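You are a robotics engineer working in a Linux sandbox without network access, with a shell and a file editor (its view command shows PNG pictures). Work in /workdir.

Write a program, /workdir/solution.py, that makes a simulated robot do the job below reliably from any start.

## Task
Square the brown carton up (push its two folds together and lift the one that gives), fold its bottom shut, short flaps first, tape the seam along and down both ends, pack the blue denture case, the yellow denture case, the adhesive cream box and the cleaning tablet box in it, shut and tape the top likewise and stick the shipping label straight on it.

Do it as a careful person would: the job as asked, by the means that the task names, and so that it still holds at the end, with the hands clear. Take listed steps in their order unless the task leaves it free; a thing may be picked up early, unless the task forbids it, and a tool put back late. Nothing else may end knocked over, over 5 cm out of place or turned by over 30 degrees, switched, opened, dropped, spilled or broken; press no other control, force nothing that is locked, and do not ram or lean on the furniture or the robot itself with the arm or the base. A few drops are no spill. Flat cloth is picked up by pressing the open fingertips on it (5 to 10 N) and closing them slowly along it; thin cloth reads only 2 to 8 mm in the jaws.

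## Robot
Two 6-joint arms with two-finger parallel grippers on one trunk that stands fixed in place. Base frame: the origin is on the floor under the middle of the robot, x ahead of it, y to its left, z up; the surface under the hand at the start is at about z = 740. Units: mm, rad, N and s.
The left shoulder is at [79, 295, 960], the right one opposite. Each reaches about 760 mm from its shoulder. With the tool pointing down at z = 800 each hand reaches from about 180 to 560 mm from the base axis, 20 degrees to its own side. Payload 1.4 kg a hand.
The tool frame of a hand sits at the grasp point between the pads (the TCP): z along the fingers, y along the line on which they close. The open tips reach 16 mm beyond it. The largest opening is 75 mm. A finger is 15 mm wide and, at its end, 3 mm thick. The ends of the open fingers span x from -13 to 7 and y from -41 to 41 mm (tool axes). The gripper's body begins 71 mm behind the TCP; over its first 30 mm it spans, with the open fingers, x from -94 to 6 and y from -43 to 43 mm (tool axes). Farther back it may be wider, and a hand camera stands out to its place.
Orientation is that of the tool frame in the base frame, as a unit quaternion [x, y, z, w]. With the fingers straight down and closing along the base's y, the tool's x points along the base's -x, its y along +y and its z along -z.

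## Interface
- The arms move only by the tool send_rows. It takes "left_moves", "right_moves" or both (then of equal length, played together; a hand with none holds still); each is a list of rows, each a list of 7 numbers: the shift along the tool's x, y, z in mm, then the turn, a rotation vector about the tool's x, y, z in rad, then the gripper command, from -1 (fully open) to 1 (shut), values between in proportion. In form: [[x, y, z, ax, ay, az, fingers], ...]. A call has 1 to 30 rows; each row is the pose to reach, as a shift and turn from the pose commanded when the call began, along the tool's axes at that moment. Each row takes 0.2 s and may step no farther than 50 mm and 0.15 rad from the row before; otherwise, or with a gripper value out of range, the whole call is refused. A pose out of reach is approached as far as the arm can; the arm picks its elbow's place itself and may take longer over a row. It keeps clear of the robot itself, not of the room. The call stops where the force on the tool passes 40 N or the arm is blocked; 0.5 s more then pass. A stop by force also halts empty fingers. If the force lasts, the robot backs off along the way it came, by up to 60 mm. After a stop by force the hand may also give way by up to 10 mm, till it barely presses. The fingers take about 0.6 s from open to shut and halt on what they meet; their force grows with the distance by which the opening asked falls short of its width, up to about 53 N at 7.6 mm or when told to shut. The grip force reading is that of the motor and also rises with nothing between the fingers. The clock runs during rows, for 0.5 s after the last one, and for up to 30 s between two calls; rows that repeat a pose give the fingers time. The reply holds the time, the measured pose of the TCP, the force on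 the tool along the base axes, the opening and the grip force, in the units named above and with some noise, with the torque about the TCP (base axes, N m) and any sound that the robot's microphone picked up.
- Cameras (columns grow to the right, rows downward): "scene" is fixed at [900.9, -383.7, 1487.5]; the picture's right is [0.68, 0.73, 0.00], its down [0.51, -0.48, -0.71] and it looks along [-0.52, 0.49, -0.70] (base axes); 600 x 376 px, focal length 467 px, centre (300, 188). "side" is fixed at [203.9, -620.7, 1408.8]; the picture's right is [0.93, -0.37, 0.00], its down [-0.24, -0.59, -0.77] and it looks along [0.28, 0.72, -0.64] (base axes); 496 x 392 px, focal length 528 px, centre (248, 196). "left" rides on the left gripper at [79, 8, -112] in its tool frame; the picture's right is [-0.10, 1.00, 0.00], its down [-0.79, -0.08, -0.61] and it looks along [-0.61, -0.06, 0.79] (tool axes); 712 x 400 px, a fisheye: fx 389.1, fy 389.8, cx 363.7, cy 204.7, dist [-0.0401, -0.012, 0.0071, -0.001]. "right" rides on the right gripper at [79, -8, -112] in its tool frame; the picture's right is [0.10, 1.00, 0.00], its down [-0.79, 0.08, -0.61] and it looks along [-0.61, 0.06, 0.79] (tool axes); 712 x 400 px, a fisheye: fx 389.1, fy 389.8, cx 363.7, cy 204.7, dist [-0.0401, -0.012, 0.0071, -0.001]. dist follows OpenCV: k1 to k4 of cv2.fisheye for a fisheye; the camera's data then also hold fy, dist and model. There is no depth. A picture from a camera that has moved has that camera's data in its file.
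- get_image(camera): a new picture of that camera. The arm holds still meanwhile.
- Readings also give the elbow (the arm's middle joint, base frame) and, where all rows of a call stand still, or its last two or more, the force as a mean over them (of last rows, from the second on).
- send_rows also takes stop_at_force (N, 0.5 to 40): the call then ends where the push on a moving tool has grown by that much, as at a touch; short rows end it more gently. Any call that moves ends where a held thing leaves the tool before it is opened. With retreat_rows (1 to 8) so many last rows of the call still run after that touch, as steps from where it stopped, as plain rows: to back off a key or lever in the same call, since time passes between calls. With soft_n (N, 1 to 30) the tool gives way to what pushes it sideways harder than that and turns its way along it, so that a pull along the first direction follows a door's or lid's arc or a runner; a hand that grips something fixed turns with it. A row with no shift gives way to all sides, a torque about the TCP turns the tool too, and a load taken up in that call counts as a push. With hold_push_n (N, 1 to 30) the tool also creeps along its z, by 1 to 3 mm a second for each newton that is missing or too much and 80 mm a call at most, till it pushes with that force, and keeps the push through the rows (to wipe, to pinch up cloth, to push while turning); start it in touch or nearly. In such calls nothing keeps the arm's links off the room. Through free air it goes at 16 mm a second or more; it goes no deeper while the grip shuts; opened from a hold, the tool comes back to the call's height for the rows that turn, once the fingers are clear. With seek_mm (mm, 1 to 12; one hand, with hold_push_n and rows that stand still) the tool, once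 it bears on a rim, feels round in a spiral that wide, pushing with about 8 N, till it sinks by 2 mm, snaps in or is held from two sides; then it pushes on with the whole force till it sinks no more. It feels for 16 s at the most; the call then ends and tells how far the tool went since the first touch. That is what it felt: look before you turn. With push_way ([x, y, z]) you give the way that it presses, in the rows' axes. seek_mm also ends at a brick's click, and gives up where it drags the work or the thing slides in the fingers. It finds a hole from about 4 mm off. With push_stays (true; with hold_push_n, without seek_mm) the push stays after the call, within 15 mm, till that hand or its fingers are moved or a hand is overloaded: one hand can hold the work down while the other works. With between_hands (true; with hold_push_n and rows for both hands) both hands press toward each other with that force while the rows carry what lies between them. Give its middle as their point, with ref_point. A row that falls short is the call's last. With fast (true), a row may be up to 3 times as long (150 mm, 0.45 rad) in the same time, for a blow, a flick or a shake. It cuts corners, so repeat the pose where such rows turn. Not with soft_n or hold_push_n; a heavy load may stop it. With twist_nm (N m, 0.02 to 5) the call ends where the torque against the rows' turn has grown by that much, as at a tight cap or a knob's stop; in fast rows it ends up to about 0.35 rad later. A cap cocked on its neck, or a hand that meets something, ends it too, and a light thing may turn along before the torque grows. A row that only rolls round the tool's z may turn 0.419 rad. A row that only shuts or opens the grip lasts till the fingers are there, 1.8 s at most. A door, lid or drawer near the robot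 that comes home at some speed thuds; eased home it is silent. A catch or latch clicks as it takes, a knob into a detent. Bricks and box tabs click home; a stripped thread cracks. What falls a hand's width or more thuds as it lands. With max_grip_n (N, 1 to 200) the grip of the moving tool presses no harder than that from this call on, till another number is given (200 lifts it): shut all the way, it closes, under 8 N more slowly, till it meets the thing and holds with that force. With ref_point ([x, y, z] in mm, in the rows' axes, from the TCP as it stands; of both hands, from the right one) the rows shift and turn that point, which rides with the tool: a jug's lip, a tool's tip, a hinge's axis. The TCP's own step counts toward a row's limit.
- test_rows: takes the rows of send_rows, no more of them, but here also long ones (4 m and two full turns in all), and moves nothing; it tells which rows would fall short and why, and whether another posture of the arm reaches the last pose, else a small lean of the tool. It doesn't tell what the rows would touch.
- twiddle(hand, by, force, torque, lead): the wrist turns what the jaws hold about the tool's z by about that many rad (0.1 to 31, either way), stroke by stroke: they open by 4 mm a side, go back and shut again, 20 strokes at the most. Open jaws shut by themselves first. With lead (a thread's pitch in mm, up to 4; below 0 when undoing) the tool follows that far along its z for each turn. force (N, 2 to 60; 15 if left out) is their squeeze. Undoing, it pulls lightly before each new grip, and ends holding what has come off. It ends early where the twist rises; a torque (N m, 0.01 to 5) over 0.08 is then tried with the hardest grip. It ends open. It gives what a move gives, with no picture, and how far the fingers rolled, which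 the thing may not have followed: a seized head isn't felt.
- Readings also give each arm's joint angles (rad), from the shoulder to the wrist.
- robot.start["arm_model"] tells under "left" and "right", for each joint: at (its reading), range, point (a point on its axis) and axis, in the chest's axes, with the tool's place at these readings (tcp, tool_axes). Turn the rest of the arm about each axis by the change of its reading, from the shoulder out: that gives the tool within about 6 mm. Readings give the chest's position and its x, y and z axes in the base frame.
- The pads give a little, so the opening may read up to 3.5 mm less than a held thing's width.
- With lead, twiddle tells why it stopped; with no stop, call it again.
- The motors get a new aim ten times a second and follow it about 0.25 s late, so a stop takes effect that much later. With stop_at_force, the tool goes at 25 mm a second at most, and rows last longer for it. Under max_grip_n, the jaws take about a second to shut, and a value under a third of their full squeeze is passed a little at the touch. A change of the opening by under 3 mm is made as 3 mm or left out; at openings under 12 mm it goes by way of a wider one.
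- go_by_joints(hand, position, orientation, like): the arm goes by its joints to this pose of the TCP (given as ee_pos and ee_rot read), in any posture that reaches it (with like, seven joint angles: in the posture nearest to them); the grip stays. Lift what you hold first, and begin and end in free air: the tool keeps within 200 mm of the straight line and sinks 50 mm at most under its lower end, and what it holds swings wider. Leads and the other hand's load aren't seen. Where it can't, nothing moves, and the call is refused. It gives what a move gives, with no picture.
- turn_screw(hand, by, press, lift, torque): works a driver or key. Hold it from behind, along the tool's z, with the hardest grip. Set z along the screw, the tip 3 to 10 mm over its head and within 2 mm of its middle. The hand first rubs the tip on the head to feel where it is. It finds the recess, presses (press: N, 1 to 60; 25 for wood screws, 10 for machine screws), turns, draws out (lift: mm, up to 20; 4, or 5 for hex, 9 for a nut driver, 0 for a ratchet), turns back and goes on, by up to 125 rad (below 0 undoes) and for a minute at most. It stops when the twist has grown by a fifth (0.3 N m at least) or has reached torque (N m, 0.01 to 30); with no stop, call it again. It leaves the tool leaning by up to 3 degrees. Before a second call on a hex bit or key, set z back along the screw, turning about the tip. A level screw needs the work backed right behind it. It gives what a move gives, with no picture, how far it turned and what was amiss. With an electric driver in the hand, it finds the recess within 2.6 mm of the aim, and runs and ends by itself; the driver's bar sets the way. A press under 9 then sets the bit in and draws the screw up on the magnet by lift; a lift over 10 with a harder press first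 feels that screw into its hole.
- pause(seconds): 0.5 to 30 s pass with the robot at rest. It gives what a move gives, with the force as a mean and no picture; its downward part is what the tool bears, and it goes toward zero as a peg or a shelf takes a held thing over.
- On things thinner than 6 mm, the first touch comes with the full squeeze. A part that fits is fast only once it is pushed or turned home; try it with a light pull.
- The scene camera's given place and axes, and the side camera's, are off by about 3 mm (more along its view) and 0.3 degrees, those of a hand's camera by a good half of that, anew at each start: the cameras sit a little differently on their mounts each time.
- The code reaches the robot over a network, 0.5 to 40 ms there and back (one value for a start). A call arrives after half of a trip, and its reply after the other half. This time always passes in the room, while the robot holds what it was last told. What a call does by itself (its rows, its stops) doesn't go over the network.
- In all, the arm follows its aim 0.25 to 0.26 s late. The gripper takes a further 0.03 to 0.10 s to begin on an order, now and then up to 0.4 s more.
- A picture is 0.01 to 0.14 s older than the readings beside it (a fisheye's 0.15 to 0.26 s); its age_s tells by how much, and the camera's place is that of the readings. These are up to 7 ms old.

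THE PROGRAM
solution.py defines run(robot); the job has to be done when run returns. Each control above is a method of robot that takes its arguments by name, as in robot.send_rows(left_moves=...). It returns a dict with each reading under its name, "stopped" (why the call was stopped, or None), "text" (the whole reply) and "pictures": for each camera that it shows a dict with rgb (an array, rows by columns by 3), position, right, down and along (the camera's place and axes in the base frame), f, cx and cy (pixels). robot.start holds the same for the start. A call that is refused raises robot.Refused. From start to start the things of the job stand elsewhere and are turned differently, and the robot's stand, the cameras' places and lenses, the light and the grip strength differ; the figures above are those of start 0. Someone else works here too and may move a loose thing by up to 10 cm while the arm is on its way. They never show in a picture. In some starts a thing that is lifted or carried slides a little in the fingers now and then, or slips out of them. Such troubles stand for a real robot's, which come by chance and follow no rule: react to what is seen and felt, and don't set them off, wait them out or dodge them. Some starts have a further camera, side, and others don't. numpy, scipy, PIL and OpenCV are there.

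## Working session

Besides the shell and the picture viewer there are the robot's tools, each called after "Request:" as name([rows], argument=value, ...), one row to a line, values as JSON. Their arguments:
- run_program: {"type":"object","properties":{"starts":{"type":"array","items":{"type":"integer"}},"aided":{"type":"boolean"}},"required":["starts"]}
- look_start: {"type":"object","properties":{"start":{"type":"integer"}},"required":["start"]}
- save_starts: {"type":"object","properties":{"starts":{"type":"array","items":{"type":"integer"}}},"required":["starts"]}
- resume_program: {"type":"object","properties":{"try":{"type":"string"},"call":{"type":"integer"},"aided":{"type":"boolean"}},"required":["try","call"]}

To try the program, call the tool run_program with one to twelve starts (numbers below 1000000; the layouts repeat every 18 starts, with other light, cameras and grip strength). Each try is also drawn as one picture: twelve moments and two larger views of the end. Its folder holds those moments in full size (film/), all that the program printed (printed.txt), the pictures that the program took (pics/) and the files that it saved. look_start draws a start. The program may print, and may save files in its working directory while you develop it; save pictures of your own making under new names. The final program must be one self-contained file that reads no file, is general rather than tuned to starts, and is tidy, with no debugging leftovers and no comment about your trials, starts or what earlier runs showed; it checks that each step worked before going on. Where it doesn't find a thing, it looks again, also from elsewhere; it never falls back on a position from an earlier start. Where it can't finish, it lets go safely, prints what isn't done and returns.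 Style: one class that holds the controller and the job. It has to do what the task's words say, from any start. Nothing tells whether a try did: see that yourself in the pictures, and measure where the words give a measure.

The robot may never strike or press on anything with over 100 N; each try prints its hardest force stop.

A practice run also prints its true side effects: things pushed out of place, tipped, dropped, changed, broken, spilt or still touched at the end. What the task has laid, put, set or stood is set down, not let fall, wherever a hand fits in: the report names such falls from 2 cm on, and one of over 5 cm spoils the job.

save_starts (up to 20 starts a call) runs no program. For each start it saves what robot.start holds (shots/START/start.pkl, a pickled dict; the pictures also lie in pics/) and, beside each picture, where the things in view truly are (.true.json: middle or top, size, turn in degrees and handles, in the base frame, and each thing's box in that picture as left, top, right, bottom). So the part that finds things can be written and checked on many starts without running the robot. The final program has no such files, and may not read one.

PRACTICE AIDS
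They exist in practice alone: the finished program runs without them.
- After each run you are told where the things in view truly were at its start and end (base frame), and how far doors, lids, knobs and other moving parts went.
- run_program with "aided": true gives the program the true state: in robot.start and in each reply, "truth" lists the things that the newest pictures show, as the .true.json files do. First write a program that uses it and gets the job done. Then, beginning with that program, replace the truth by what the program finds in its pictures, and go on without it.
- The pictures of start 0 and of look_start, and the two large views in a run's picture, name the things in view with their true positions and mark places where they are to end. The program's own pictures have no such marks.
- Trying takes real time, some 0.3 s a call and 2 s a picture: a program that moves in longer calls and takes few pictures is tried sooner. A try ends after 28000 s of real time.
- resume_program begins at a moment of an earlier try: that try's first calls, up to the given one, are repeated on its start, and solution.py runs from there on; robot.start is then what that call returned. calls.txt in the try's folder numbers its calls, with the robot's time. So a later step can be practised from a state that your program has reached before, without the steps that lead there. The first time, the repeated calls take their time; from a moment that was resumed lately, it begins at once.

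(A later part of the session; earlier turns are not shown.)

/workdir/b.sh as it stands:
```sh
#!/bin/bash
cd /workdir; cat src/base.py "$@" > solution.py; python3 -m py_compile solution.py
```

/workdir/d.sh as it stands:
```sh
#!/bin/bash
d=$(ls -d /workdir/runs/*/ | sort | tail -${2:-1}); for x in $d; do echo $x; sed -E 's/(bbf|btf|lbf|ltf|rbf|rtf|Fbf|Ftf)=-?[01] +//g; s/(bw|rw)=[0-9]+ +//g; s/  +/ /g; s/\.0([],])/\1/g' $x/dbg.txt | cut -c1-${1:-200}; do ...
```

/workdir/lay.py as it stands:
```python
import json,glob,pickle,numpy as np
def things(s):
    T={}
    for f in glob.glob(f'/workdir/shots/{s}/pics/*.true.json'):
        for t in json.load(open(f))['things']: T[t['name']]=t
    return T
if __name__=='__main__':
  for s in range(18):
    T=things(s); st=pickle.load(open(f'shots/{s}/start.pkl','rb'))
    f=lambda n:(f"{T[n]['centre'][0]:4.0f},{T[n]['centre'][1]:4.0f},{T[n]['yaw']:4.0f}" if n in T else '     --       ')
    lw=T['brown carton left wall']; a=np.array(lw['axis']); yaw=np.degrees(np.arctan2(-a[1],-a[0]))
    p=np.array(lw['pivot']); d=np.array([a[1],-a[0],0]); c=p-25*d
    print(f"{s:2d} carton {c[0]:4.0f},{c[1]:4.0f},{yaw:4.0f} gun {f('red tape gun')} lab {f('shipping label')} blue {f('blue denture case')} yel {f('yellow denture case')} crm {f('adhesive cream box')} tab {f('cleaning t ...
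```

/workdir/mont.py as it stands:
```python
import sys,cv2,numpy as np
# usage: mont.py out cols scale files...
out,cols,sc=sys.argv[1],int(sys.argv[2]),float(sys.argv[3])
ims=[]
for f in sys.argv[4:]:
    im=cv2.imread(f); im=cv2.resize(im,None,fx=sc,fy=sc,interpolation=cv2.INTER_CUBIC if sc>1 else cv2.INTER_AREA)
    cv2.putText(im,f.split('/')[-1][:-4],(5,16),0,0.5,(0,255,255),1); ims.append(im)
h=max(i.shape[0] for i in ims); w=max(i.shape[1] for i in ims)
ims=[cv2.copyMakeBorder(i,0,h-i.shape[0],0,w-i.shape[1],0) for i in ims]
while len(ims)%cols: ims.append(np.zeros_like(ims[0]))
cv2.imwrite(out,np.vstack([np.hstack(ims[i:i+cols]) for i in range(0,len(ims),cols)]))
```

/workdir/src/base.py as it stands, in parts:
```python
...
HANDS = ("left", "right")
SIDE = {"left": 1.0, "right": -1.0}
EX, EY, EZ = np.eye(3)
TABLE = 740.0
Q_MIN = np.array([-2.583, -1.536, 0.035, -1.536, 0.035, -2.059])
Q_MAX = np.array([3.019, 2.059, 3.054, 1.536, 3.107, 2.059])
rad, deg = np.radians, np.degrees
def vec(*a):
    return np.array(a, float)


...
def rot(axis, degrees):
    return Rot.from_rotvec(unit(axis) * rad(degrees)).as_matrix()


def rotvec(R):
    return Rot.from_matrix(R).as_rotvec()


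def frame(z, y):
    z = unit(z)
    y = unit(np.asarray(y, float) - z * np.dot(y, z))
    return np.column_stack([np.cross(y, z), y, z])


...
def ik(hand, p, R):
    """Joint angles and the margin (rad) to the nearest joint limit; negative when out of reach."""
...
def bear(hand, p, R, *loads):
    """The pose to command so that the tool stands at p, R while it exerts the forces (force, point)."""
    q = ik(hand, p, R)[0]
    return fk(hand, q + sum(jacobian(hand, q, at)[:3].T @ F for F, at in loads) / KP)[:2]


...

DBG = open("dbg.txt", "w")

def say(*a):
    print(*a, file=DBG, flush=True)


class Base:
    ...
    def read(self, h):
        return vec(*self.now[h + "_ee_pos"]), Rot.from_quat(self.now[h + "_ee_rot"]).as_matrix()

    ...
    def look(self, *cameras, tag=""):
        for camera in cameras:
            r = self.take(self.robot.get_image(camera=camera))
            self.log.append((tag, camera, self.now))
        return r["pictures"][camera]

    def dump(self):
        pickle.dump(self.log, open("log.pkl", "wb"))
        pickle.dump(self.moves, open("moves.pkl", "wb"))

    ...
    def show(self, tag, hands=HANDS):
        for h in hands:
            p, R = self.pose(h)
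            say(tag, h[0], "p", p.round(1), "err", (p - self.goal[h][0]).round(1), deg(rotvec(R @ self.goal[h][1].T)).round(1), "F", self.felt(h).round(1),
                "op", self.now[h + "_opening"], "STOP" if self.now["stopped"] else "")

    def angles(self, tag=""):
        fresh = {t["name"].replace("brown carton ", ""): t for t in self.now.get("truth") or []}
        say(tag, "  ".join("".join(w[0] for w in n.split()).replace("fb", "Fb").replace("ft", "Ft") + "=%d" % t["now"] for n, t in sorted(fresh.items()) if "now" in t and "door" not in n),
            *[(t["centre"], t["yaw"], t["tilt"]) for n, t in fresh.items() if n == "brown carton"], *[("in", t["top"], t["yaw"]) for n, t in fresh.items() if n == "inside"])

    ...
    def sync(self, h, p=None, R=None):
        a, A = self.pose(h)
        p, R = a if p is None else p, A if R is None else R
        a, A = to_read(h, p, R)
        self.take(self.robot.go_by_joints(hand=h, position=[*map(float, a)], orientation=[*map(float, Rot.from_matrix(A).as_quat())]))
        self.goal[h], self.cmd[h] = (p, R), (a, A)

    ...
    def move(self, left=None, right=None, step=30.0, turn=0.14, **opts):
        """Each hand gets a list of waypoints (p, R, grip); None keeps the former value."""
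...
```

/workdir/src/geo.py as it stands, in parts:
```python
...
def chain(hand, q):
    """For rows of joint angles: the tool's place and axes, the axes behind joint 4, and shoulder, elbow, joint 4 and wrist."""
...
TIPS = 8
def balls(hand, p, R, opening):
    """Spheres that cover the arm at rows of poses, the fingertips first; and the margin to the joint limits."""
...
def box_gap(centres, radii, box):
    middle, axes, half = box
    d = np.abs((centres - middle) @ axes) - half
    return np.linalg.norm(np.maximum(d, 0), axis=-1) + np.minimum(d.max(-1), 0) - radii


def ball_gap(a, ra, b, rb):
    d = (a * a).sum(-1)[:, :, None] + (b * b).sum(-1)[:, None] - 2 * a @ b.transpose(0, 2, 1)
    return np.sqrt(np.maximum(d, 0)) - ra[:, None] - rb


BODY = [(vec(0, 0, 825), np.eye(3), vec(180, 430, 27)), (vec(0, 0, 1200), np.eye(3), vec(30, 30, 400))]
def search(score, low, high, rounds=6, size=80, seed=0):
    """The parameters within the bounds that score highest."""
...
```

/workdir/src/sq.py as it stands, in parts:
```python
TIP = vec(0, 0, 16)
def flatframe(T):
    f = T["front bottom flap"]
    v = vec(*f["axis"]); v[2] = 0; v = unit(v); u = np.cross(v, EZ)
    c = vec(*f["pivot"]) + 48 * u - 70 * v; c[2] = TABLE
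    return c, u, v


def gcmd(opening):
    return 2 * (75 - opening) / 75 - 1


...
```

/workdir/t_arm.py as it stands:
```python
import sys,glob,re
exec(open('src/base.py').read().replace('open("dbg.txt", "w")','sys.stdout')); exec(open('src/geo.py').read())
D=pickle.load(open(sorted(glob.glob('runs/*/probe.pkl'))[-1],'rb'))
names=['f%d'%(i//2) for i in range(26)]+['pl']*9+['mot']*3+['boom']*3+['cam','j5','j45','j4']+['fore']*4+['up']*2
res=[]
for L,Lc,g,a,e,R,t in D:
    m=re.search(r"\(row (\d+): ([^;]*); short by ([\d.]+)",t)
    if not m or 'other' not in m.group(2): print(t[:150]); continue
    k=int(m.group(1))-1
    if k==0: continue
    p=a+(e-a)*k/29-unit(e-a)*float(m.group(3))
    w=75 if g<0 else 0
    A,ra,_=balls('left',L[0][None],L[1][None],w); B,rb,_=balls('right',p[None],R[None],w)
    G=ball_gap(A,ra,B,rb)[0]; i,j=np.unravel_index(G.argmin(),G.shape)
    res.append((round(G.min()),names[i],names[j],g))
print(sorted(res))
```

Request:
run_program(starts=[5], aided=true)

```text
start 5: the program ran to its end; ended at 16 s after 249 calls; force stops 0; side effects: none; picture: runs/022_start5/film.png
truly, at the start (base frame, mm): blue denture case middle [568.0, 219.0, 758.0], turned -82.0 degrees; brown carton inside top [348.0, 178.0, 813.0], turned -86.0 degrees; yellow denture case middle [569.0, 84.0, 758.0], turned 11.0 degrees; adhesive cream box middle [366.0, -171.0, 752.0], turned 144.0 degrees; cleaning tablet box middle [573.0, -31.0, 757.0], turned -102.0 degrees; shipping label middle [530.0, -160.0, 815.0], turned -86.0 degrees; brown carton left bottom flap middle [308.0, 200.0, 748.0], turned to 0.0 degrees (shut 90.0, open 0.0); brown carton left wall middle [388.0, 206.0, 748.0], turned to 2.0 degrees (shut 90.0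, open 0.0); brown carton front bottom flap middle [306.0, 175.0, 742.0], turned to 0.0 degrees (shut 90.0, open 0.0); brown carton left top flap middle [468.0, 211.0, 748.0], turned to 0.0 degrees (shut 90.0, open 0.0); brown carton front top flap middle [474.0, 187.0, 742.0], turned to 0.0 degrees (shut 90.0, open 0.0); brown carton back bottom flap middle [316.0, 35.0, 751.0], turned to 0.0 degrees (shut 90.0, open 0.0); brown carton back wall middle [400.0, 41.0, 751.0], turned to 178.0 degrees (shut 90.0, open 0.0); red tape gun middle [418.0, 395.0, 769.0], turned 9.0 degrees; brown carton right bottom flap middle [322.0, 10.0, 744.0], turned to -0.0 degrees (shut 90.0, open 0.0); brown carton right wall middle [402.0, 16.0, 744.0], turned to 2.0 degrees (shut 90.0, open 0.0)
truly, at the end (base frame, mm): blue denture case middle [568.0, 219.0, 758.0], turned -82.0 degrees; brown carton inside top [348.0, 178.0, 813.0], turned -86.0 degrees; yellow denture case middle [569.0, 84.0, 758.0], turned 11.0 degrees; adhesive cream box middle [366.0, -171.0, 752.0], turned 144.0 degrees; cleaning tablet box middle [573.0, -31.0, 757.0], turned -102.0 degrees; shipping label middle [530.0, -160.0, 815.0], turned -86.0 degrees; brown carton back wall middle [400.0, 41.0, 751.0], turned to 178.0 degrees (shut 90.0, open 0.0); brown carton back bottom flap middle [316.0, 35.0, 751.0], turned to 0.0 degrees (shut 90.0, open 0.0); brown carton right wall middle [402.0, 16.0, 744.0], turned to 2.0 degrees (shut 90.0, open 0.0); brown carton right bottom flap middle [322.0, 10.0, 744.0], turned to -0.0 degrees (shut 90.0, open 0.0); brown carton back top flap middle [484.0, 47.0, 751.0], turned to 0.0 degrees (shut 90.0, open 0.0); brown carton left wall middle [388.0, 206.0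, 748.0], turned to 2.0 degrees (shut 90.0, open 0.0); brown carton front bottom flap middle [306.0, 175.0, 742.0], turned to 0.0 degrees (shut 90.0, open 0.0); brown carton right top flap middle [482.0, 22.0, 744.0], turned to -0.0 degrees (shut 90.0, open 0.0); brown carton left bottom flap middle [308.0, 200.0, 748.0], turned to 0.0 degrees (shut 90.0, open 0.0); brown carton front top flap middle [474.0, 187.0, 742.0], turned to 0.0 degrees (shut 90.0, open 0.0)
truly, parts that move: brown carton left bottom flap turns from 90 (shut) to 0 (open) degrees: 0 at the start, 0 to 0 on the way, 0 at the end; brown carton left wall turns from 90 (shut) to 0 (open) degrees: 2 at the start, 2 to 2 on the way, 2 at the end; brown carton front bottom flap turns from 90 (shut) to 0 (open) degrees: 0 at the start, 0 to 0 on the way, 0 at the end; brown carton left top flap turns from 90 (shut) to 0 (open) degrees: 0 at the start, 0 to 0 on the way, 0 at the end; brown carton front top flap turns from 90 (shut) to 0 (open) degrees: 0 at the start, 0 to 0 on the way, 0 at the end; brown carton back bottom flap turns from 90 (shut) to 0 (open) degrees: 0 at the start, 0 to 0 on the way, 0 at the end; brown carton back wall turns from 90 (shut) to 0 (open) degrees: 178 at the start, 178 to 178 on the way, 178 at the end; brown carton right bottom flap turns from 90 (shut) to 0 (open) degrees: -0 at the start, -0 to -0 on the way, -0 at the end
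```

```bash
cd /workdir; python3 t_arm.py | sort | uniq -c | tr -d "' " | cut -c1-4200 | tail -8
```

```text
1[(-42,cam,mot,1),(-36,mot,f12,-1),(-34,cam,mot,1),(-34,f10,mot,-1),(-33,pl,mot,-1),(-31,cam,mot,1),(-31,cam,mot,1),(-29,boom,mot,1),(-28,cam,mot,1),(-28,f12,mot,-1),(-28,mot,pl,-1),(-27,cam,mot,1),(-27,cam,mot,1),(-27,f10,mot,-1),(-26,f12,mot,-1),(-26,mot,f12,1),(-25,mot,f10,-1),(-25,mot,f12,1),(-24,cam,mot,1),(-24,mot,pl,1),(-23,mot,f12,1),(-23,pl,f10,-1),(-23,pl,mot,-1),(-23,pl,mot,1),(-22,cam,j5,1),(-22,f12,mot,-1),(-22,mot,f10,-1),(-22,mot,f12,-1),(-22,mot,f12,1),(-21,cam,mot,-1),(-21,cam,mot,1),(-21,f12,mot,-1),(-21,mot,f12,-1),(-21,pl,f10,1),(-20,cam,j5,1),(-20,cam,mot,1),(-20,f10,f10,-1),(-20,mot,f11,-1),(-20,mot,f12,-1),(-20,pl,pl,-1),(-20,pl,pl,-1),(-19,cam,j5,-1),(-19,f10,f12,-1),(-19,f11,f11,1),(-19,f12,mot,-1),(-19,mot,f11,-1),(-19,pl,f11,-1),(-18,cam,j5,1),(-18,cam,j5,1),(-18,f10,f10,-1),(-18,f11,f11,1),(-18,mot,f10,-1),(-18,pl,f10,-1),(-18,pl,f10,1),(-18,pl,f12,-1),(-18,pl,f12,-1),(-18,pl,pl,1),(-17,cam,j5,1),(-17,f10,pl,-1),(-17,f11,f11,-1),(-17,f11,f12,1),(-17,f11,pl,-1),(-17,f12,pl,-1),(-17,f12,pl,-1),(-17,mot,f12,-1),(-17,pl,f10,1),(-17,pl,f11,-1),(-16,cam,mot,1),(-16,cam,mot,1),(-16,cam,mot,1),(-16,f10,f11,1),(-16,f10,f9,1),(-16,f11,pl,1),(-16,mot,f11,-1),(-16,mot,f11,-1),(-16,pl,boom,-1),(-16,pl,f6,-1),(-16,pl,f8,-1),(-16,pl,pl,-1),(-15,f10,f11,-1),(-15,f10,pl,1),(-15,f11,f6,1),(-15,f11,pl,1),(-15,f12,mot,-1),(-15,f12,pl,1),(-15,mot,f11,-1),(-15,pl,f10,1),(-15,pl,f10,1),(-15,pl,f11,-1),(-15,pl,f12,-1),(-15,pl,f8,-1),(-15,pl,f8,1),(-15,pl,pl,-1),(-15,pl,pl,1),(-14,cam,j5,1),(-14,cam,pl,1),(-14,f10,f9,-1),(-14,f10,pl,-1),(-14,pl,f10,-1),(-14,pl,f11,1),(-14,pl,f8,-1),(-13,boom,cam,1),(-13,boom,f12,1),(-13,boom,pl,1),(-13,cam,j5,1),(-13,cam,j5,1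),(-13,f11,f10,-1),(-13,f11,f12,-1),(-13,f12,mot,-1),(-13,f12,mot,-1),(-13,j5,j5,1),(-13,pl,f10,-1),(-13,pl,f12,-1),(-13,pl,f9,-1),(-13,pl,pl,-1),(-13,pl,pl,1),(-13,pl,pl,1),(-13,pl,pl,1),(-12,boom,f11,-1),(-12,cam,mot,1),(-12,cam,mot,1),(-12,f11,f10,-1),(-12,f11,f11,-1),(-12,f11,f3,1),(-12,f11,f9,1),(-12,f12,mot,-1),(-12,j5,j5,-1),(-11,cam,mot,1),(-11,cam,pl,1),(-11,f11,f11,-1),(-11,j5,j5,1),(-11,pl,f11,-1),(-11,pl,f12,-1),(-10,cam,mot,1),(-10,f12,mot,-1),(-10,pl,f12,-1),(-10,pl,j5,-1),(-9,boom,f12,1),(-9,f4,pl,-1),(-9,j5,pl,1),(-9,pl,f6,-1),(-8,boom,f12,1),(-8,cam,j5,1),(-8,cam,mot,1),(-8,f10,f4,-1),(-8,f12,f11,-1),(-8,pl,j5,-1),(-8,pl,j5,-1),(-8,pl,pl,-1),(-7,cam,j5,1),(-7,f10,f3,-1),(-7,f11,f8,-1),(-7,f12,f8,-1),(-7,f12,j5,-1),(-7,f7,f2,1),(-6,boom,pl,1),(-6,cam,mot,1),(-6,cam,mot,1),(-6,f10,f4,-1),(-6,j5,j5,-1),(-5,boom,boom,1),(-5,j5,j5,1),(-5,mot,f9,-1),(-4,cam,pl,1),(-4,f12,j5,-1),(-4,j5,j5,-1),(-4,j5,j5,-1),(-4,pl,pl,1),(-3,cam,mot,1),(-3,f12,pl,-1),(-3,mot,f12,-1),(-2,j5,j5,1),(-2,pl,f4,-1),(-1,cam,pl,1),(-1,f3,f11,1),(-1,j5,j5,1),(0,cam,j5,1),(1,j5,j5,1),(4,mot,f12,-1)]
61everyrowisinreach
```

```bash
cd /workdir
cat > src/turn.py <<'EOF'


def thing_boxes(T):
    out = []
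    for n, t in T.items():
        if "size" in t and "centre" in t and len(t["size"]) == 3 and "carton" not in n and n != "label feeder":
            c, h = vec(*t["centre"]), vec(*t["size"]) / 2
            if n == "shipping label":
                c, h = c * (1, 1, 0) + (0, 0, 778) + rot(EZ, t["yaw"]) @ vec(0, 13, 0), vec(60, 72, 38)
            out.append((c, rot(EZ, t["yaw"]), h))
    return out


def room_gap(h, p, R, opening, boxes, table=True):
    c, r, m = balls(h, p, R, opening)
    g = min([m.min() * 150] + [box_gap(c, r, B).min() - 10 for B in BODY] + [box_gap(c, r, B).min() for B in boxes] + [(c[..., 2] - r).min() - TABLE if table else 1e3])
    return g, c, r


def plan_turn(c0, C0, c1, C1, boxes, grip, share=1.0):
    w = rotvec(C1 @ C0.T)
    ks = np.linspace(0, 1, 5)
    D = Rot.from_rotvec(ks[:, None] * w).as_matrix()
    Dh = Rot.from_rotvec(ks[:, None] * w * share).as_matrix()
    Cs = D @ C0
    cs = c0 + (c1 - c0) * ks[:, None]
    cs[:, 2] = TABLE + np.abs(Cs[:, 2, :]) @ vec(95, 70, 120)
    out = {}
    for h in HANDS:
        s = SIDE[h]
        def poses(x):
            R0 = frame(C0[:, 0], -EZ)
            R0 = rot(C0[:, 0], -x[0]) @ rot(np.cross(C0[:, 0], EZ), -s * x[1]) @ rot(EZ, x[2]) @ frame(-EZ, C0[:, 0])
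            R = Dh @ R0
            return cs + Cs @ vec(95 * s, *grip) - R @ TIP, R
        def score(x):
            p, R = poses(x)
            g, c, r = room_gap(h, p, R, 0, boxes)
            loc = (c - cs[:, None]) @ Cs
            dist = np.linalg.norm(loc[0] - vec(95 * s, *grip), axis=-1)
            own = box_gap(loc, r, (np.zeros(3), np.eye(3), vec(95, 70, 120)))
            return min(g, (own[:, TIPS:] / np.minimum(dist[TIPS:] / 120, 1)).min())
        x, sc = search(score, (-30, 15, -120), (100, 85, 120))
        say("turn", h, x, sc)
        out[h] = poses(x)
    return out, cs, Cs
EOF
cat > t_turn.py <<'EOF'
import sys,time
exec(open('src/base.py').read().replace('open("dbg.txt", "w")','sys.stdout')); exec(open('src/geo.py').read()); exec(open('src/sq.py').read()); exec(open('src/turn.py').read())
from lay import things
for s in (5,0,12,3,7):
  T=things(s); T={k.replace('brown carton ',''):v for k,v in T.items()}
  boxes=thing_boxes(T)
  try: c,u,v=flatframe(T)
  except KeyError: continue
  print('start',s,c)
  C0=np.column_stack([v,EZ,u]); C1=np.column_stack([v,u,-EZ])
  for share in (1,0.75):
    t=time.time()
    plan_turn(c+EZ*73,C0,c-u*30+EZ*120,C1,boxes,(10,-25),share)
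  print(time.time()-t)
EOF
python3 t_turn.py; python3 lay.py | cut -c1-150
```

```text
start 5 [394.77 110.52 740.  ]
turn left [64.13 53.32  9.4 ] 22.889596560094194
turn right [54.46 49.52 -2.25] 42.113905878335224
turn left [42.81 41.05 56.35] 32.71759055641147
turn right [44.27 56.4  -2.58] 50.95966986623394
1.2189807891845703
start 0 [463.59  87.05 740.  ]
turn left [77.18 61.15 85.47] 35.048101751289416
turn right [ 62.32  46.64 -27.61] 44.75239494878136
turn left [64.31 55.39 59.74] 60.973447441870235
turn right [ 49.67  50.98 -19.74] 51.61395889827754
1.1371040344238281
start 12 [324.48 321.34 740.  ]
turn left [46.06 18.31 33.93] -10.360956666514653
turn right [ 83.32  73.73 109.56] 21.008578063859318
turn left [31.05 25.31 15.81] 4.342986628544404
turn right [ 83.52  51.66 -67.29] 42.764702933396016
1.2033145427703857
start 3 [363.41 148.58 740.  ]
turn left [44.8  47.24 62.58] 14.338803962716574
turn right [ 61.84  50.82 -20.09] 39.533155734099694
turn left [33.62 41.59 51.87] 33.438605831182315
turn right [49.6  54.76 -9.68] 53.9320460842937
1.2162983417510986
start 7 [453.86  28.96 740.  ]
turn left [44.68 56.11 60.86] 61.6527948534449
turn right [ 82.35  65.38 -69.45] 34.76553214091993
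turn left [37.2  58.66 50.13] 65.16580220673674
turn right [ 66.91  54.12 -49.51] 58.33005768619749
1.172044038772583
 0 carton  464,  86,  -1 gun      --        lab  571,-196, -91 blue  627, 193,  95 yel  643,  62, -94 crm  455,-222, 178 tab  374,-121, -22 True [ 901
 1 carton  447, 107,  16 gun      --        lab  636,-207,-104 blue  654, 243,-100 yel  638, 110, -86 crm  358,-191,-176 tab  685, -70, 149 True [  78
 2 carton  352,  44, -12 gun      --        lab  535,-207,-126 blue  592, 206,-112 yel  577,  57,  -8 crm  374,-207, 148 tab  511, -46, -92 True [ -54
 3 carton  363, 149,  14 gun  420, 433,   4 lab  522,-109, -85 blue  545, 272, -75 yel  557, 115, -71 crm  379, -65,  47 tab  660, -66, 113 True [1048
 4 carton  480,  60,  -6 gun      --        lab  536,-253, -99 blue  664, 164, -92 yel  639, -38,   8 crm  388,-142, 152 tab  672,-154, 167 True [1168
 5 carton  395, 111,   4 gun  418, 395,   9 lab  530,-160, -86 blue  568, 219, -82 yel  569,  84,  11 crm  366,-171, 144 tab  573, -31,-102 True [1262
 6 carton  364, 193,  -3 gun      --        lab  540, -62, -80 blue  552, 335, -96 yel  540,  86, -99 crm  329,-118, 128 tab  440,-116,  -7 True [1080
 7 carton  454,  29,  13 gun      --        lab  666,-229,-113 blue  660, 177, 103 yel  657, -69, -80 crm  512,-220,-176 tab  394,-278,-178 True [  57
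 8 carton  403, 160,   3 gun      --        lab  543,-112,-110 blue  607, 265,-104 yel  599, 162, -87 crm  420,-134, -11 tab  599,  31, -82 True [  94
 9 carton  484,  83,   1 gun      --        lab  604,-194, -89 blue  650, 214, 112 yel  664,  67, -92 crm  473,-258,  24 tab  667, -18,-179 True [ 227
10 carton  412,  31,   2 gun  468, 367,  14 lab  558,-181,-111 blue  578, 234, 177 yel  598, 108,-109 crm  437,-239,-120 tab  575, -42, -79 True [ 726
11 carton  456, 143,   6 gun  470, 428,  11 lab  598,-124, -84 blue  625, 256, -80 yel  636, 142, -87 crm  417, -96,  42 tab  620,  37, -95 True [  94
12 carton  324, 321,  31 gun  197, 561,  45 lab  563, 124, -70 blue  419, 524, -60 yel  497, 419, -50 crm  444,  98, -81 tab  572, 327,  71 True [ 507
13 carton  414, 106,   8 gun      --        lab  632,-140,-106 blue  607, 268, -48 yel  635, 147, -91 crm  548,-145,  93 tab  643,  51,   2 True [ -53
14 carton  409,  95,   5 gun  464, 374,   8 lab  601,-203, -84 blue  584, 205, -77 yel  605,  84, -87 crm  484,-221, -49 tab  604, -17,  80 True [ 146
15 carton  310,  70,   7 gun  355, 354,   4 lab  497,-210,-112 blue  500, 223,-108 yel  506, 123,  10 crm  371,-131,  11 tab  504, -69,  49 True [ 979
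16 carton  417,  71,  -7 gun      --        lab  499,-221, -97 blue  597, 158, 160 yel  586,  47, -73 crm  305,-203, -29 tab  580, -84, -94 True [ 966
17 carton  417, -19, -14 gun  474, 262,   0 lab  568,-305, -94 blue  625,  80, -92 yel  598, -28, -99 crm  460,-283,  50 tab  593,-128, -82 True [ 992
```

```bash
cd /workdir; cat >> src/turn.py <<'EOF'


def transit(b, h, p, R, boxes, g=None, extra=None):
    """Goes through free air along a curve in joint space that keeps clear of things."""
    o = HANDS[h == "left"]
    op = lambda k: (1 - b.grip[k]) * 37.5
    oc, orad, _ = balls(o, b.goal[o][0][None], b.goal[o][1][None], op(o))
    q0, q1 = ik(h, *b.goal[h])[0], ik(h, p, R)[0]
    opening = max(op(h), 0 if g is None else (1 - g) * 37.5)
    def curve(x, n):
        t = np.linspace(0, 1, n)[:, None]
        return q0 + (q1 - q0) * t + 3 * t * (1 - t) * ((1 - t) * x[:6] + t * x[6:])
    def gaps(x):
        q = curve(x, 21)
        P, Rs = chain(h, q)[:2]
        c, r, m = balls(h, P, Rs, opening)
        m = np.minimum(m, np.minimum(q - Q_MIN, Q_MAX - q).min(1))
        if extra is not None:
            c, r = np.concatenate([c, P[:, None] + extra[:, :3] @ Rs.transpose(0, 2, 1)], 1), np.r_[r, extra[:, 3]]
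        return np.min([m * 300, (c[..., 2] - r).min(1) - TABLE, ball_gap(c, r, oc, orad).min((1, 2))] + [box_gap(c, r, B).min(1) for B in BODY + boxes], 0), P
    def score(x):
        G, P = gaps(x)
        s = np.r_[0, np.cumsum(np.linalg.norm(np.diff(P, axis=0), axis=1))]
        want = np.minimum(35, np.minimum(G[0] + 0.25 * s, G[-1] + 0.25 * (s[-1] - s)))
        return min((G - want).min(), 0) - 3 * np.abs(x).sum() - s[-1] / 100
    x = np.zeros(12)
    if gaps(x)[0].min() < 35:
        best = score(x)
        for size in (0.4, 1.0):
            y, sc = search(score, [-size] * 12, [size] * 12, rounds=10, size=60)
            if sc > best:
                x, best = y, sc
            if best > -15:
                break
        say("transit", h, round(best), gaps(x)[0].round())
    n = int(np.abs(np.diff(curve(x, 21), axis=0)).max(1).sum() / 0.07) + 2
    return b.move(**{h: [(a, A, g) for a, A in zip(*chain(h, curve(x, n)[1:])[:2])]}, step=45, turn=0.145)


def quarter(b, c0, C0, c1, C1, grip, squeeze=6):
    boxes = thing_boxes(b.truth)
    out, cs, Cs = plan_turn(c0, C0, c1, C1, boxes, grip)
    X = C0[:, 0]
    own = [(c0, C0, vec(95, 70, 120))]
    for h in HANDS:
        p, R = out[h]
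        transit(b, h, p[0] + X * SIDE[h] * 30, R[0], boxes + own, 1)
    def W(k, f, out_by=0, dz=0):
        return {h: bear(h, out[h][0][k] + Cs[k][:, 0] * SIDE[h] * out_by + EZ * dz, out[h][1][k], (-f * SIDE[h] * Cs[k][:, 0], out[h][0][k] + out[h][1][k] @ TIP)) for h in HANDS}
    b.move(**W(0, 0), step=8)
    b.move(**W(0, squeeze), step=8); b.show("pinch"); b.angles()
    for k in range(5):
        b.move(**W(k, squeeze, 0, 20), step=12, turn=0.08); b.angles(k)
    b.look("side", "scene")
    b.move(**W(4, squeeze, 0, -5), step=6); b.show("down"); b.angles()
    b.move(**W(4, 0, 30, -3), step=8); b.angles("free")
EOF
cat > e12.py <<'EOF'

def run(robot):
    b = Base(robot)
    b.truth.update(THINGS)
    b.sync("left"); b.sync("right"); b.look("side"); b.look("scene")
    u = rot(EZ, 4) @ EX; v = rot(EZ, 4) @ EY
    c = vec(399, 108, 813)
    C0 = np.column_stack([v, EZ, u]); C1 = np.column_stack([v, u, -EZ])
    quarter(b, c, C0, c - u * 30, C1, (10, -25))
    b.look("side", "scene"); b.angles()
    b.dump()
EOF
python3 - <<'EOF'
import sys; sys.path.insert(0,'/workdir')
from lay import things
T=things(5)
open('/workdir/src/t5.py','w').write("\nTHINGS = "+repr({k:{a:v[a] for a in ('centre','size','yaw')} for k,v in T.items() if 'carton' not in k})+"\n")
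EOF
./b.sh src/geo.py src/sq.py src/turn.py src/t5.py e12.py
```

```text
(no output)
```

Request:
resume_program(try="runs/019_start5", call=40, aided=true)

```text
start 5: the program ran to its end; ended at 81 s after 19 calls; force stops 0; side effects: none; picture: runs/023_start5/film.png
truly, at the start (base frame, mm): blue denture case middle [568.0, 219.0, 758.0], turned -82.0 degrees; brown carton inside top [348.0, 178.0, 813.0], turned -86.0 degrees; yellow denture case middle [569.0, 84.0, 758.0], turned 11.0 degrees; adhesive cream box middle [366.0, -171.0, 752.0], turned 144.0 degrees; cleaning tablet box middle [573.0, -31.0, 757.0], turned -102.0 degrees; shipping label middle [530.0, -160.0, 815.0], turned -86.0 degrees; brown carton left bottom flap middle [308.0, 200.0, 748.0], turned to 0.0 degrees (shut 90.0, open 0.0); brown carton left wall middle [388.0, 206.0, 748.0], turned to 2.0 degrees (shut 90.0, open 0.0); brown carton front bottom flap middle [306.0, 175.0, 742.0], turned to 0.0 degrees (shut 90.0, open 0.0); brown carton left top flap middle [468.0, 211.0, 748.0], turned to 0.0 degrees (shut 90.0, open 0.0); brown carton front top flap middle [474.0, 187.0, 742.0], turned to 0.0 degrees (shut 90.0, open 0.0); brown carton back bottom flap middle [316.0, 35.0, 751.0], turned to 0.0 degrees (shut 90.0, open 0.0); brown carton back wall middle [400.0, 41.0, 751.0], turned to 178.0 degrees (shut 90.0, open 0.0); red tape gun middle [418.0, 395.0, 769.0], turned 9.0 degrees; brown carton right bottom flap middle [322.0, 10.0, 744.0], turned to -0.0 degrees (shut 90.0, open 0.0); brown carton right wall middle [402.0, 16.0, 744.0], turned to 2.0 degrees (shut 90.0, open 0.0)
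truly, at the end (base frame, mm): brown carton middle [373.0, 156.0, 742.0], turned -90.0 degrees; blue denture case middle [568.0, 219.0, 758.0], turned -82.0 degrees; yellow denture case middle [569.0, 84.0, 758.0], turned 11.0 degrees; adhesive cream box middle [366.0, -171.0, 752.0], turned 144.0 degrees; cleaning tablet box middle [573.0, -31.0, 757.0], turned -102.0 degrees; shipping label middle [530.0, -160.0, 815.0], turned -86.0 degrees; brown carton left wall middle [374.0, 235.0, 812.0], turned to 75.1 degrees (shut 90.0, open 0.0); brown carton right wall middle [373.0, 41.0, 811.0], turned to 75.1 degrees (shut 90.0, open 0.0); brown carton back wall middle [373.0, 120.0, 881.0], turned to 104.9 degrees (shut 90.0, open 0.0); brown carton left top flap middle [454.0, 235.0, 812.0], turned to 0.0 degrees (shut 90.0, open 0.0); brown carton right top flap middle [453.0, 41.0, 811.0], turned to -0.0 degrees (shut 90.0, open 0.0); brown carton left bottom flap middle [294.0, 235.0, 812.0], turned to 0.0 degrees (shut 90.0, open 0.0); brown carton back top flap middle [457.0, 120.0, 881.0], turned to 0.1 degrees (shut 90.0, open 0.0); brown carton back bottom flap middle [289.0, 121.0, 881.0], turned to 0.1 degrees (shut 90.0, open 0.0); brown carton right bottom flap middle [293.0, 42.0, 811.0], turned to -0.0 degrees (shut 90.0, open 0.0); brown carton front top flap middle [457.0, 156.0, 742.0], turned to 1.0 degrees (shut 90.0, open 0.0)
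truly, parts that move: brown carton left bottom flap turns from 90 (shut) to 0 (open) degrees: 0 at the start, 0 to 0 on the way, 0 at the end; brown carton left wall turns from 90 (shut) to 0 (open) degrees: 2 at the start, 2 to 84.3 on the way, 75.1 at the end; brown carton front bottom flap turns from 90 (shut) to 0 (open) degrees: 0 at the start, 0 to 0.4 on the way, 0.4 at the end; brown carton left top flap turns from 90 (shut) to 0 (open) degrees: 0 at the start, 0 to 0 on the way, 0 at the end; brown carton front top flap turns from 90 (shut) to 0 (open) degrees: 0 at the start, 0 to 1 on the way, 1 at the end; brown carton back bottom flap turns from 90 (shut) to 0 (open) degrees: 0 at the start, 0 to 0.1 on the way, 0.1 at the end; brown carton back wall turns from 90 (shut) to 0 (open) degrees: 178 at the start, 95.7 to 178 on the way, 104.9 at the end; brown carton right bottom flap turns from 90 (shut) to 0 (open) degrees: -0 at the start, -0 to -0 on the way, -0 at the end
```

```bash
cd /workdir; ./d.sh; d=$(ls -d runs/*/ | tail -1); python3 mont.py v/a.png 2 1.2 $(ls $d/pics/*scene.png | tail -2)
```

```text
/workdir/runs/023_start5/
turn left [65.37 50.72 9.53] 23.954423844188
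turn right [58.17 48.53 -9.02] 41.75322709022578
transit left -5 [73. 66. 62. 61. 61. 60. 58. 56. 53. 50. 46. 43. 37. 33. 31. 29. 27. 24. 23. 23. 21.]
transit right -5 [55. 54. 51. 49. 48. 46. 45. 44. 44. 43. 43. 42. 42. 41. 40. 38. 35. 32. 28. 24. 19.]
pinch l p [363.2 218.7 827.5] err [18. 20.4 -0.1] [ 3.4 -2.6 5.8] F [ 1.4 -9.4 -1. ] op 0.0 
pinch r p [376.9 -9.1 824.7] err [ 13.8 -26.1 -15.7] [-4. 0.8 -6.2] F [ 0.9 11.6 -2.3] op 0.0 
 lw=80 ([403, 114, 742], -86, 0)
0 lw=80 ([396, 115, 752], -86, 3)
1 lw=49 ([379, 141, 779], -85, 23) ('in', [334, 166, 845], -85.0)
2 lw=75 ([373, 156, 742], -90, 0)
3 lw=75 ([373, 156, 742], -90, 0)
4 lw=75 ([373, 156, 742], -90, 0)
down l p [380.3 200.9 904. ] err [2.5 0.7 6.4] [-0.6 -1.1 0.4] F [-0.5 -1.7 -1.6] op 0.0 
down r p [389.4 16. 902.8] err [0.7 1.1 5.7] [ 0.1 -0.2 0.2] F [ 0.7 1. -0.5] op 0.0 
 lw=75 ([373, 156, 742], -90, 0)
free lw=75 ([373, 156, 742], -90, 0)
 lw=75 ([373, 156, 742], -90, 0)
```

View /workdir/v/a.png

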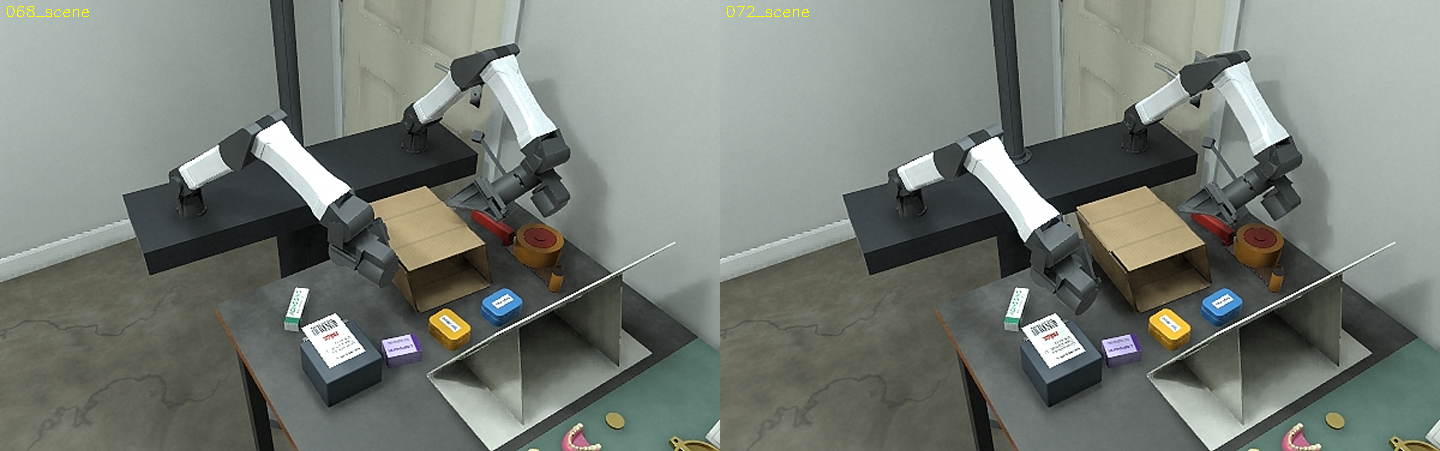

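```bash
cd /workdir; python3 - <<'EOF'
s=open('src/turn.py').read()
a=s.index("        def poses(x):"); e=s.index("        say(\"turn\"")
s=s[:a]+'''        def poses(x):
            y = vec(0, np.cos(rad(x[0])), np.sin(rad(x[0])))
            R = Cs @ frame(-s * EX * np.cos(rad(x[1])) + np.cross(EX, y) * np.sin(rad(x[1])), y)
            return cs + Cs @ vec(95 * s, *grip) - R @ TIP, R
        def score(x):
            p, R = poses(x)
            g, c, r = room_gap(h, p, R, 70, boxes)
            loc = (c - cs[:, None]) @ Cs
            dist = np.linalg.norm(loc[0] - vec(95 * s, *grip), axis=-1)
            own = box_gap(loc, r, (np.zeros(3), np.eye(3), vec(95, 70, 120)))
            return min(g, (own[:, TIPS:] / np.minimum(dist[TIPS:] / 120, 1)).min(), 30 + 100 * (abs(np.cos(rad(x[0]))) - 0.7))
        x, sc = search(score, (-90, -70), (270, 70))
'''+s[e:]
s=s.replace("boxes + own, 1)","boxes + own, gcmd(70))").replace("squeeze=6","squeeze=4")
open('src/turn.py','w').write(s)
EOF
sed -i 's/for share in (1,0.75)/for share in (1,)/; s/(10,-25),share/(10,-5),share/; s/for s in (5,0,12,3,7)/for s in (5,0,12,3,7,15,17,9)/' t_turn.py; python3 t_turn.py | paste - - - -; sed -i 's/(10, -25))/(10, -5))/' e12.py; ./b.sh src/geo.py src/sq.py src/turn.py src/t5.py e12.py
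```

```text
start 5 [394.77 110.52 740.  ]	turn left [215.28 -70.  ] -0.11931670922198911	turn right [230.8  -21.67] 23.199314421151957	1.1192739009857178
start 0 [463.59  87.05 740.  ]	turn left [198.37 -48.1 ] 22.35128797990899	turn right [231.21 -22.67] 22.147139888879103	1.0832264423370361
start 12 [324.48 321.34 740.  ]	turn left [234.17 -50.98] -16.522389405382405	turn right [-11.78  29.7 ] 11.142528803333317	1.1402497291564941
start 3 [363.41 148.58 740.  ]	turn left [226.43 -54.47] 9.899393978201632	turn right [220.16 -29.  ] 14.873477080275151	1.1246552467346191
start 7 [453.86  28.96 740.  ]	turn left [47.66 18.85] 26.345811845312436	turn right [190.47 -18.  ] 20.633075882041197	1.0689911842346191
start 15 [310.07  70.28 740.  ]	turn left [237.31 -53.97] 1.4414327425741131	turn right [54.98 41.81] 15.476380796309952	1.1122281551361084
start 17 [416.78 -18.48 740.  ]	turn left [209.51 -25.39] 0.005263710189979065	turn right [231.   -20.98] 22.934803365192852	1.13557767868042
start 9 [483.39  82.97 740.  ]	turn left [200.6  -46.28] 21.797070630785356	turn right [219.95 -22.11] 20.001441970060654	1.0574300289154053
```

```bash
cd /workdir; python3 - <<'EOF'
s=open('src/turn.py').read()
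a=s.index("        def poses(x):"); e=s.index("        say(\"turn\"")
s=s[:a]+'''        wide = h == "right"
        def poses(x):
            y = vec(0, np.cos(rad(x[0])), np.sin(rad(x[0])))
            R = Cs @ frame(-s * EX * np.cos(rad(x[1])) + np.cross(EX, y) * np.sin(rad(x[1])), y)
            if not wide:
                R = Rot.from_rotvec(ks[:, None] * w * x[3]).as_matrix() @ R[0] @ rot(EZ, x[2])
            return cs + Cs @ vec(95 * s, *grip) - R @ TIP, R
        def score(x):
            p, R = poses(x)
            g, c, r = room_gap(h, p, R, 70 * wide, boxes)
            loc = (c - cs[:, None]) @ Cs
            dist = np.linalg.norm(loc[0] - vec(95 * s, *grip), axis=-1)
            own = box_gap(loc, r, (np.zeros(3), np.eye(3), vec(95, 70, 120)))
            return min(g, (own[:, TIPS:] / np.minimum(dist[TIPS:] / 120, 1)).min(), 30 + 100 * (abs(np.cos(rad(x[0]))) - 0.7) if wide else 35 + 5 * x[3])
        x, sc = search(score, (-90, -70, -180, 0.3), (270, 70, 180, 1))
'''+s[e:]
s=s.replace("boxes + own, gcmd(70))","boxes + own, gcmd(70 * (h == 'right')))")
open('src/turn.py','w').write(s)
EOF
python3 t_turn.py | paste - - - - | cut -c1-170; ./b.sh src/geo.py src/sq.py src/turn.py src/t5.py e12.py
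```

```text
start 5 [394.77 110.52 740.  ]	turn left [  64.82   47.25 -115.36    0.45] 37.2392289915235	turn right [ 230.31  -21.59 -148.5     0.63] 23.3033506873942	1.13677191734313
start 0 [463.59  87.05 740.  ]	turn left [  22.05   42.05 -126.45    0.85] 39.22579462562006	turn right [230.43 -22.61  69.85   0.83] 22.19672422471274	1.065962791442871
start 12 [324.48 321.34 740.  ]	turn left [  84.63   44.9  -112.71    0.34] 30.979393911454533	turn right [179.16 -29.17 -87.96   0.93] 14.672052436168281	1.2347352504730
start 3 [363.41 148.58 740.  ]	turn left [  78.73   46.3  -111.98    0.46] 37.300762287787144	turn right [ 224.43  -28.76 -110.64    0.44] 15.137799513407117	1.2673094272
start 7 [453.86  28.96 740.  ]	turn left [234.63 -29.1   36.11   1.  ] 40.0	turn right [  10.37   42.09 -180.      0.94] 18.111190439168922	1.2050871849060059
start 15 [310.07  70.28 740.  ]	turn left [  76.1    46.26 -110.18    0.44] 37.10729940724286	turn right [232.15 -24.61  11.11   0.86] 19.95646786615419	1.271985769271850
start 17 [416.78 -18.48 740.  ]	turn left [  44.18   44.8  -136.51    0.52] 37.60150682118068	turn right [230.79 -20.83  31.95   0.63] 23.21283016114792	1.164404392242431
start 9 [483.39  82.97 740.  ]	turn left [201.71 -38.4   39.84   0.87] 39.365516143904216	turn right [ 225.74  -22.4  -117.26    0.74] 22.370947343946256	1.05630564689636
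```

Request:
resume_program(try="runs/019_start5", call=40, aided=true)

```text
start 5: the program ran to its end; ended at 77 s after 19 calls; force stops 0; side effects: pk carton is still touched; picture: runs/024_start5/film.png
truly, at the start (base frame, mm): blue denture case middle [568.0, 219.0, 758.0], turned -82.0 degrees; brown carton inside top [348.0, 178.0, 813.0], turned -86.0 degrees; yellow denture case middle [569.0, 84.0, 758.0], turned 11.0 degrees; adhesive cream box middle [366.0, -171.0, 752.0], turned 144.0 degrees; cleaning tablet box middle [573.0, -31.0, 757.0], turned -102.0 degrees; shipping label middle [530.0, -160.0, 815.0], turned -86.0 degrees; brown carton left bottom flap middle [308.0, 200.0, 748.0], turned to 0.0 degrees (shut 90.0, open 0.0); brown carton left wall middle [388.0, 206.0, 748.0], turned to 2.0 degrees (shut 90.0, open 0.0); brown carton front bottom flap middle [306.0, 175.0, 742.0], turned to 0.0 degrees (shut 90.0, open 0.0); brown carton left top flap middle [468.0, 211.0, 748.0], turned to 0.0 degrees (shut 90.0, open 0.0); brown carton front top flap middle [474.0, 187.0, 742.0], turned to 0.0 degrees (shut 90.0, open 0.0); brown carton back bottom flap middle [316.0, 35.0, 751.0], turned to 0.0 degrees (shut 90.0, open 0.0); brown carton back wall middle [400.0, 41.0, 751.0], turned to 178.0 degrees (shut 90.0, open 0.0); red tape gun middle [418.0, 395.0, 769.0], turned 9.0 degrees; brown carton right bottom flap middle [322.0, 10.0, 744.0], turned to -0.0 degrees (shut 90.0, open 0.0); brown carton right wall middle [402.0, 16.0, 744.0], turned to 2.0 degrees (shut 90.0, open 0.0)
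truly, at the end (base frame, mm): brown carton middle [411.0, 71.0, 795.0], turned -73.0 degrees; blue denture case middle [568.0, 219.0, 758.0], turned -82.0 degrees; brown carton inside top [358.0, 98.0, 854.0], turned -73.0 degrees; yellow denture case middle [574.0, 86.0, 758.0], turned 10.0 degrees; adhesive cream box middle [366.0, -171.0, 752.0], turned 144.0 degrees; cleaning tablet box middle [573.0, -31.0, 757.0], turned -102.0 degrees; shipping label middle [530.0, -160.0, 815.0], turned -86.0 degrees; brown carton right bottom flap middle [348.0, 1.0, 914.0], turned to 0.2 degrees (shut 90.0, open 0.0); brown carton right wall middle [425.0, 24.0, 915.0], turned to 80.4 degrees (shut 90.0, open 0.0); brown carton left wall middle [378.0, 177.0, 806.0], turned to 80.4 degrees (shut 90.0, open 0.0); brown carton back wall middle [393.0, 130.0, 925.0], turned to 99.6 degrees (shut 90.0, open 0.0); brown carton left top flap middle [455.0, 200.0, 806.0], turned to 0.0 degrees (shut 90.0, open 0.0); brown carton front bottom flap middle [330.0, 47.0, 795.0], turned to 0.1 degrees (shut 90.0, open 0.0); brown carton back top flap middle [473.0, 154.0, 925.0], turned to 0.0 degrees (shut 90.0, open 0.0); brown carton right top flap middle [501.0, 47.0, 914.0], turned to 0.0 degrees (shut 90.0, open 0.0); brown carton left bottom flap middle [302.0, 154.0, 806.0], turned to -0.0 degrees (shut 90.0, open 0.0)
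truly, parts that move: brown carton left bottom flap turns from 90 (shut) to 0 (open) degrees: 0 at the start, 0 to 0 on the way, -0 at the end; brown carton left wall turns from 90 (shut) to 0 (open) degrees: 2 at the start, 2 to 84.3 on the way, 80.4 at the end; brown carton front bottom flap turns from 90 (shut) to 0 (open) degrees: 0 at the start, 0 to 0.1 on the way, 0.1 at the end; brown carton left top flap turns from 90 (shut) to 0 (open) degrees: 0 at the start, 0 to 0 on the way, 0 at the end; brown carton front top flap turns from 90 (shut) to 0 (open) degrees: 0 at the start, 0 to 0 on the way, 0 at the end; brown carton back bottom flap turns from 90 (shut) to 0 (open) degrees: 0 at the start, 0 to 0 on the way, 0 at the end; brown carton back wall turns from 90 (shut) to 0 (open) degrees: 178 at the start, 95.7 to 178 on the way, 99.6 at the end; brown carton right bottom flap turns from 90 (shut) to 0 (open) degrees: -0 at the start, -0 to 0.2 on the way, 0.2 at the end
```

```bash
cd /workdir; ./d.sh; d=$(ls -d runs/*/ | tail -1); python3 mont.py v/a.png 2 1.0 $(ls $d/pics/*scene.png | tail -2)
```

```text
/workdir/runs/024_start5/
turn left [ 72.83 41.49 -103.24 0.47] 37.32805613677289
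turn right [231.68 -22.85 -56.8 0.7 ] 21.949461482767454
transit left -2 [73. 68. 63. 58. 54. 50. 47. 44. 43. 41. 40. 39. 38. 36. 35. 34. 33. 31. 30. 29. 28.]
transit right -7 [63. 60. 57. 54. 52. 50. 48. 46. 45. 43. 42. 40. 39. 39. 38. 38. 38. 38. 33. 26. 19.]
pinch l p [381.1 211.5 830.2] err [ 1.3 7.8 -6. ] [1.6 0.3 0.8] F [ 0.7 -3.3 -0.1] op 0.0 
pinch r p [395.7 -1.2 824.7] err [ 4.4 -10.8 -8.9] [-2. 1.2 -2.9] F [-0.6 3.6 0.6] op 69.9 
 lw=58 ([410, 117, 773], -77, 19) ('in', [364, 131, 841], -77.0)
0 lw=55 ([410, 119, 779], -77, 23) ('in', [362, 138, 845], -77.0)
1 lw=53 ([404, 112, 804], -77, 34) ('in', [363, 145, 869], -77.0)
2 lw=53 ([391, 102, 834], -69, 43) ('in', [363, 145, 900], -69.0)
3 lw=52 ([390, 99, 843], -63, 47) ('in', [363, 144, 907], -63.0)
4 lw=51 ([401, 99, 837], -63, 48) ('in', [366, 145, 897], -63.0)
down l p [380.4 206. 880.8] err [3. 1.9 5.6] [-0.2 -0.8 0.1] F [-0.2 -2.3 -1.8] op 0.0 
down r p [389.4 6.6 871.9] err [0.5 0.5 3.3] [-0.6 -0.5 0.1] F [0.4 0.8 0.4] op 69.9 
 lw=51 ([415, 100, 822], -71, 47) ('in', [371, 145, 876], -71.0)
free lw=80 ([411, 71, 795], -73, 34) ('in', [358, 98, 854], -73.0)
 lw=80 ([411, 71, 795], -73, 34) ('in', [358, 98, 854], -73.0)
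```

View /workdir/v/a.png

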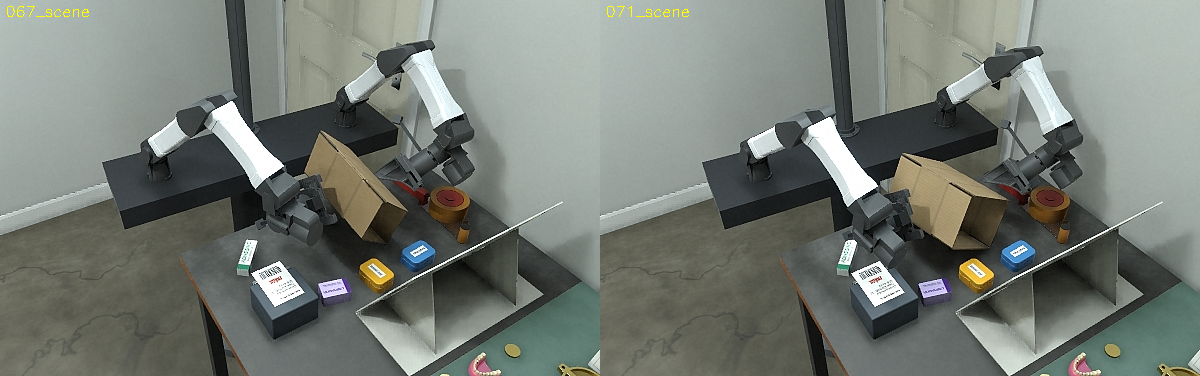

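```bash
cd /workdir; ls runs/024_start5/film; cat runs/024_start5/calls.txt | tail -19 | paste - - - - -; python3 - <<'EOF'
import cv2,glob,numpy as np
fs=sorted(glob.glob('/workdir/runs/024_start5/film/*.png'))[:8]
ims=[cv2.resize(cv2.imread(f)[90:330,190:470],None,fx=1.4,fy=1.4,interpolation=cv2.INTER_CUBIC) for f in fs]
cv2.imwrite('/workdir/v/a.png',np.vstack([np.hstack(ims[:4]),np.hstack(ims[4:])]))
EOF
```

```text
00_48s.png
01_52s.png
02_52s.png
03_64s.png
04_64s.png
05_70s.png
06_70s.png
07_74s.png
08_74s.png
09_77s.png
10_77s.png
11_77s.png
41 50.8 s go_by_joints	42 51.5 s go_by_joints	43 51.5 s get_image	44 51.6 s get_image	45 56.5 s send_rows
46 64.2 s send_rows	47 65.5 s send_rows	48 66.4 s send_rows	49 67.3 s send_rows	50 68.8 s send_rows
51 70.4 s send_rows	52 71.9 s send_rows	53 73.5 s send_rows	54 73.5 s get_image	55 73.5 s get_image
56 75.1 s send_rows	57 76.6 s send_rows	58 76.6 s get_image	59 76.6 s get_image	
```

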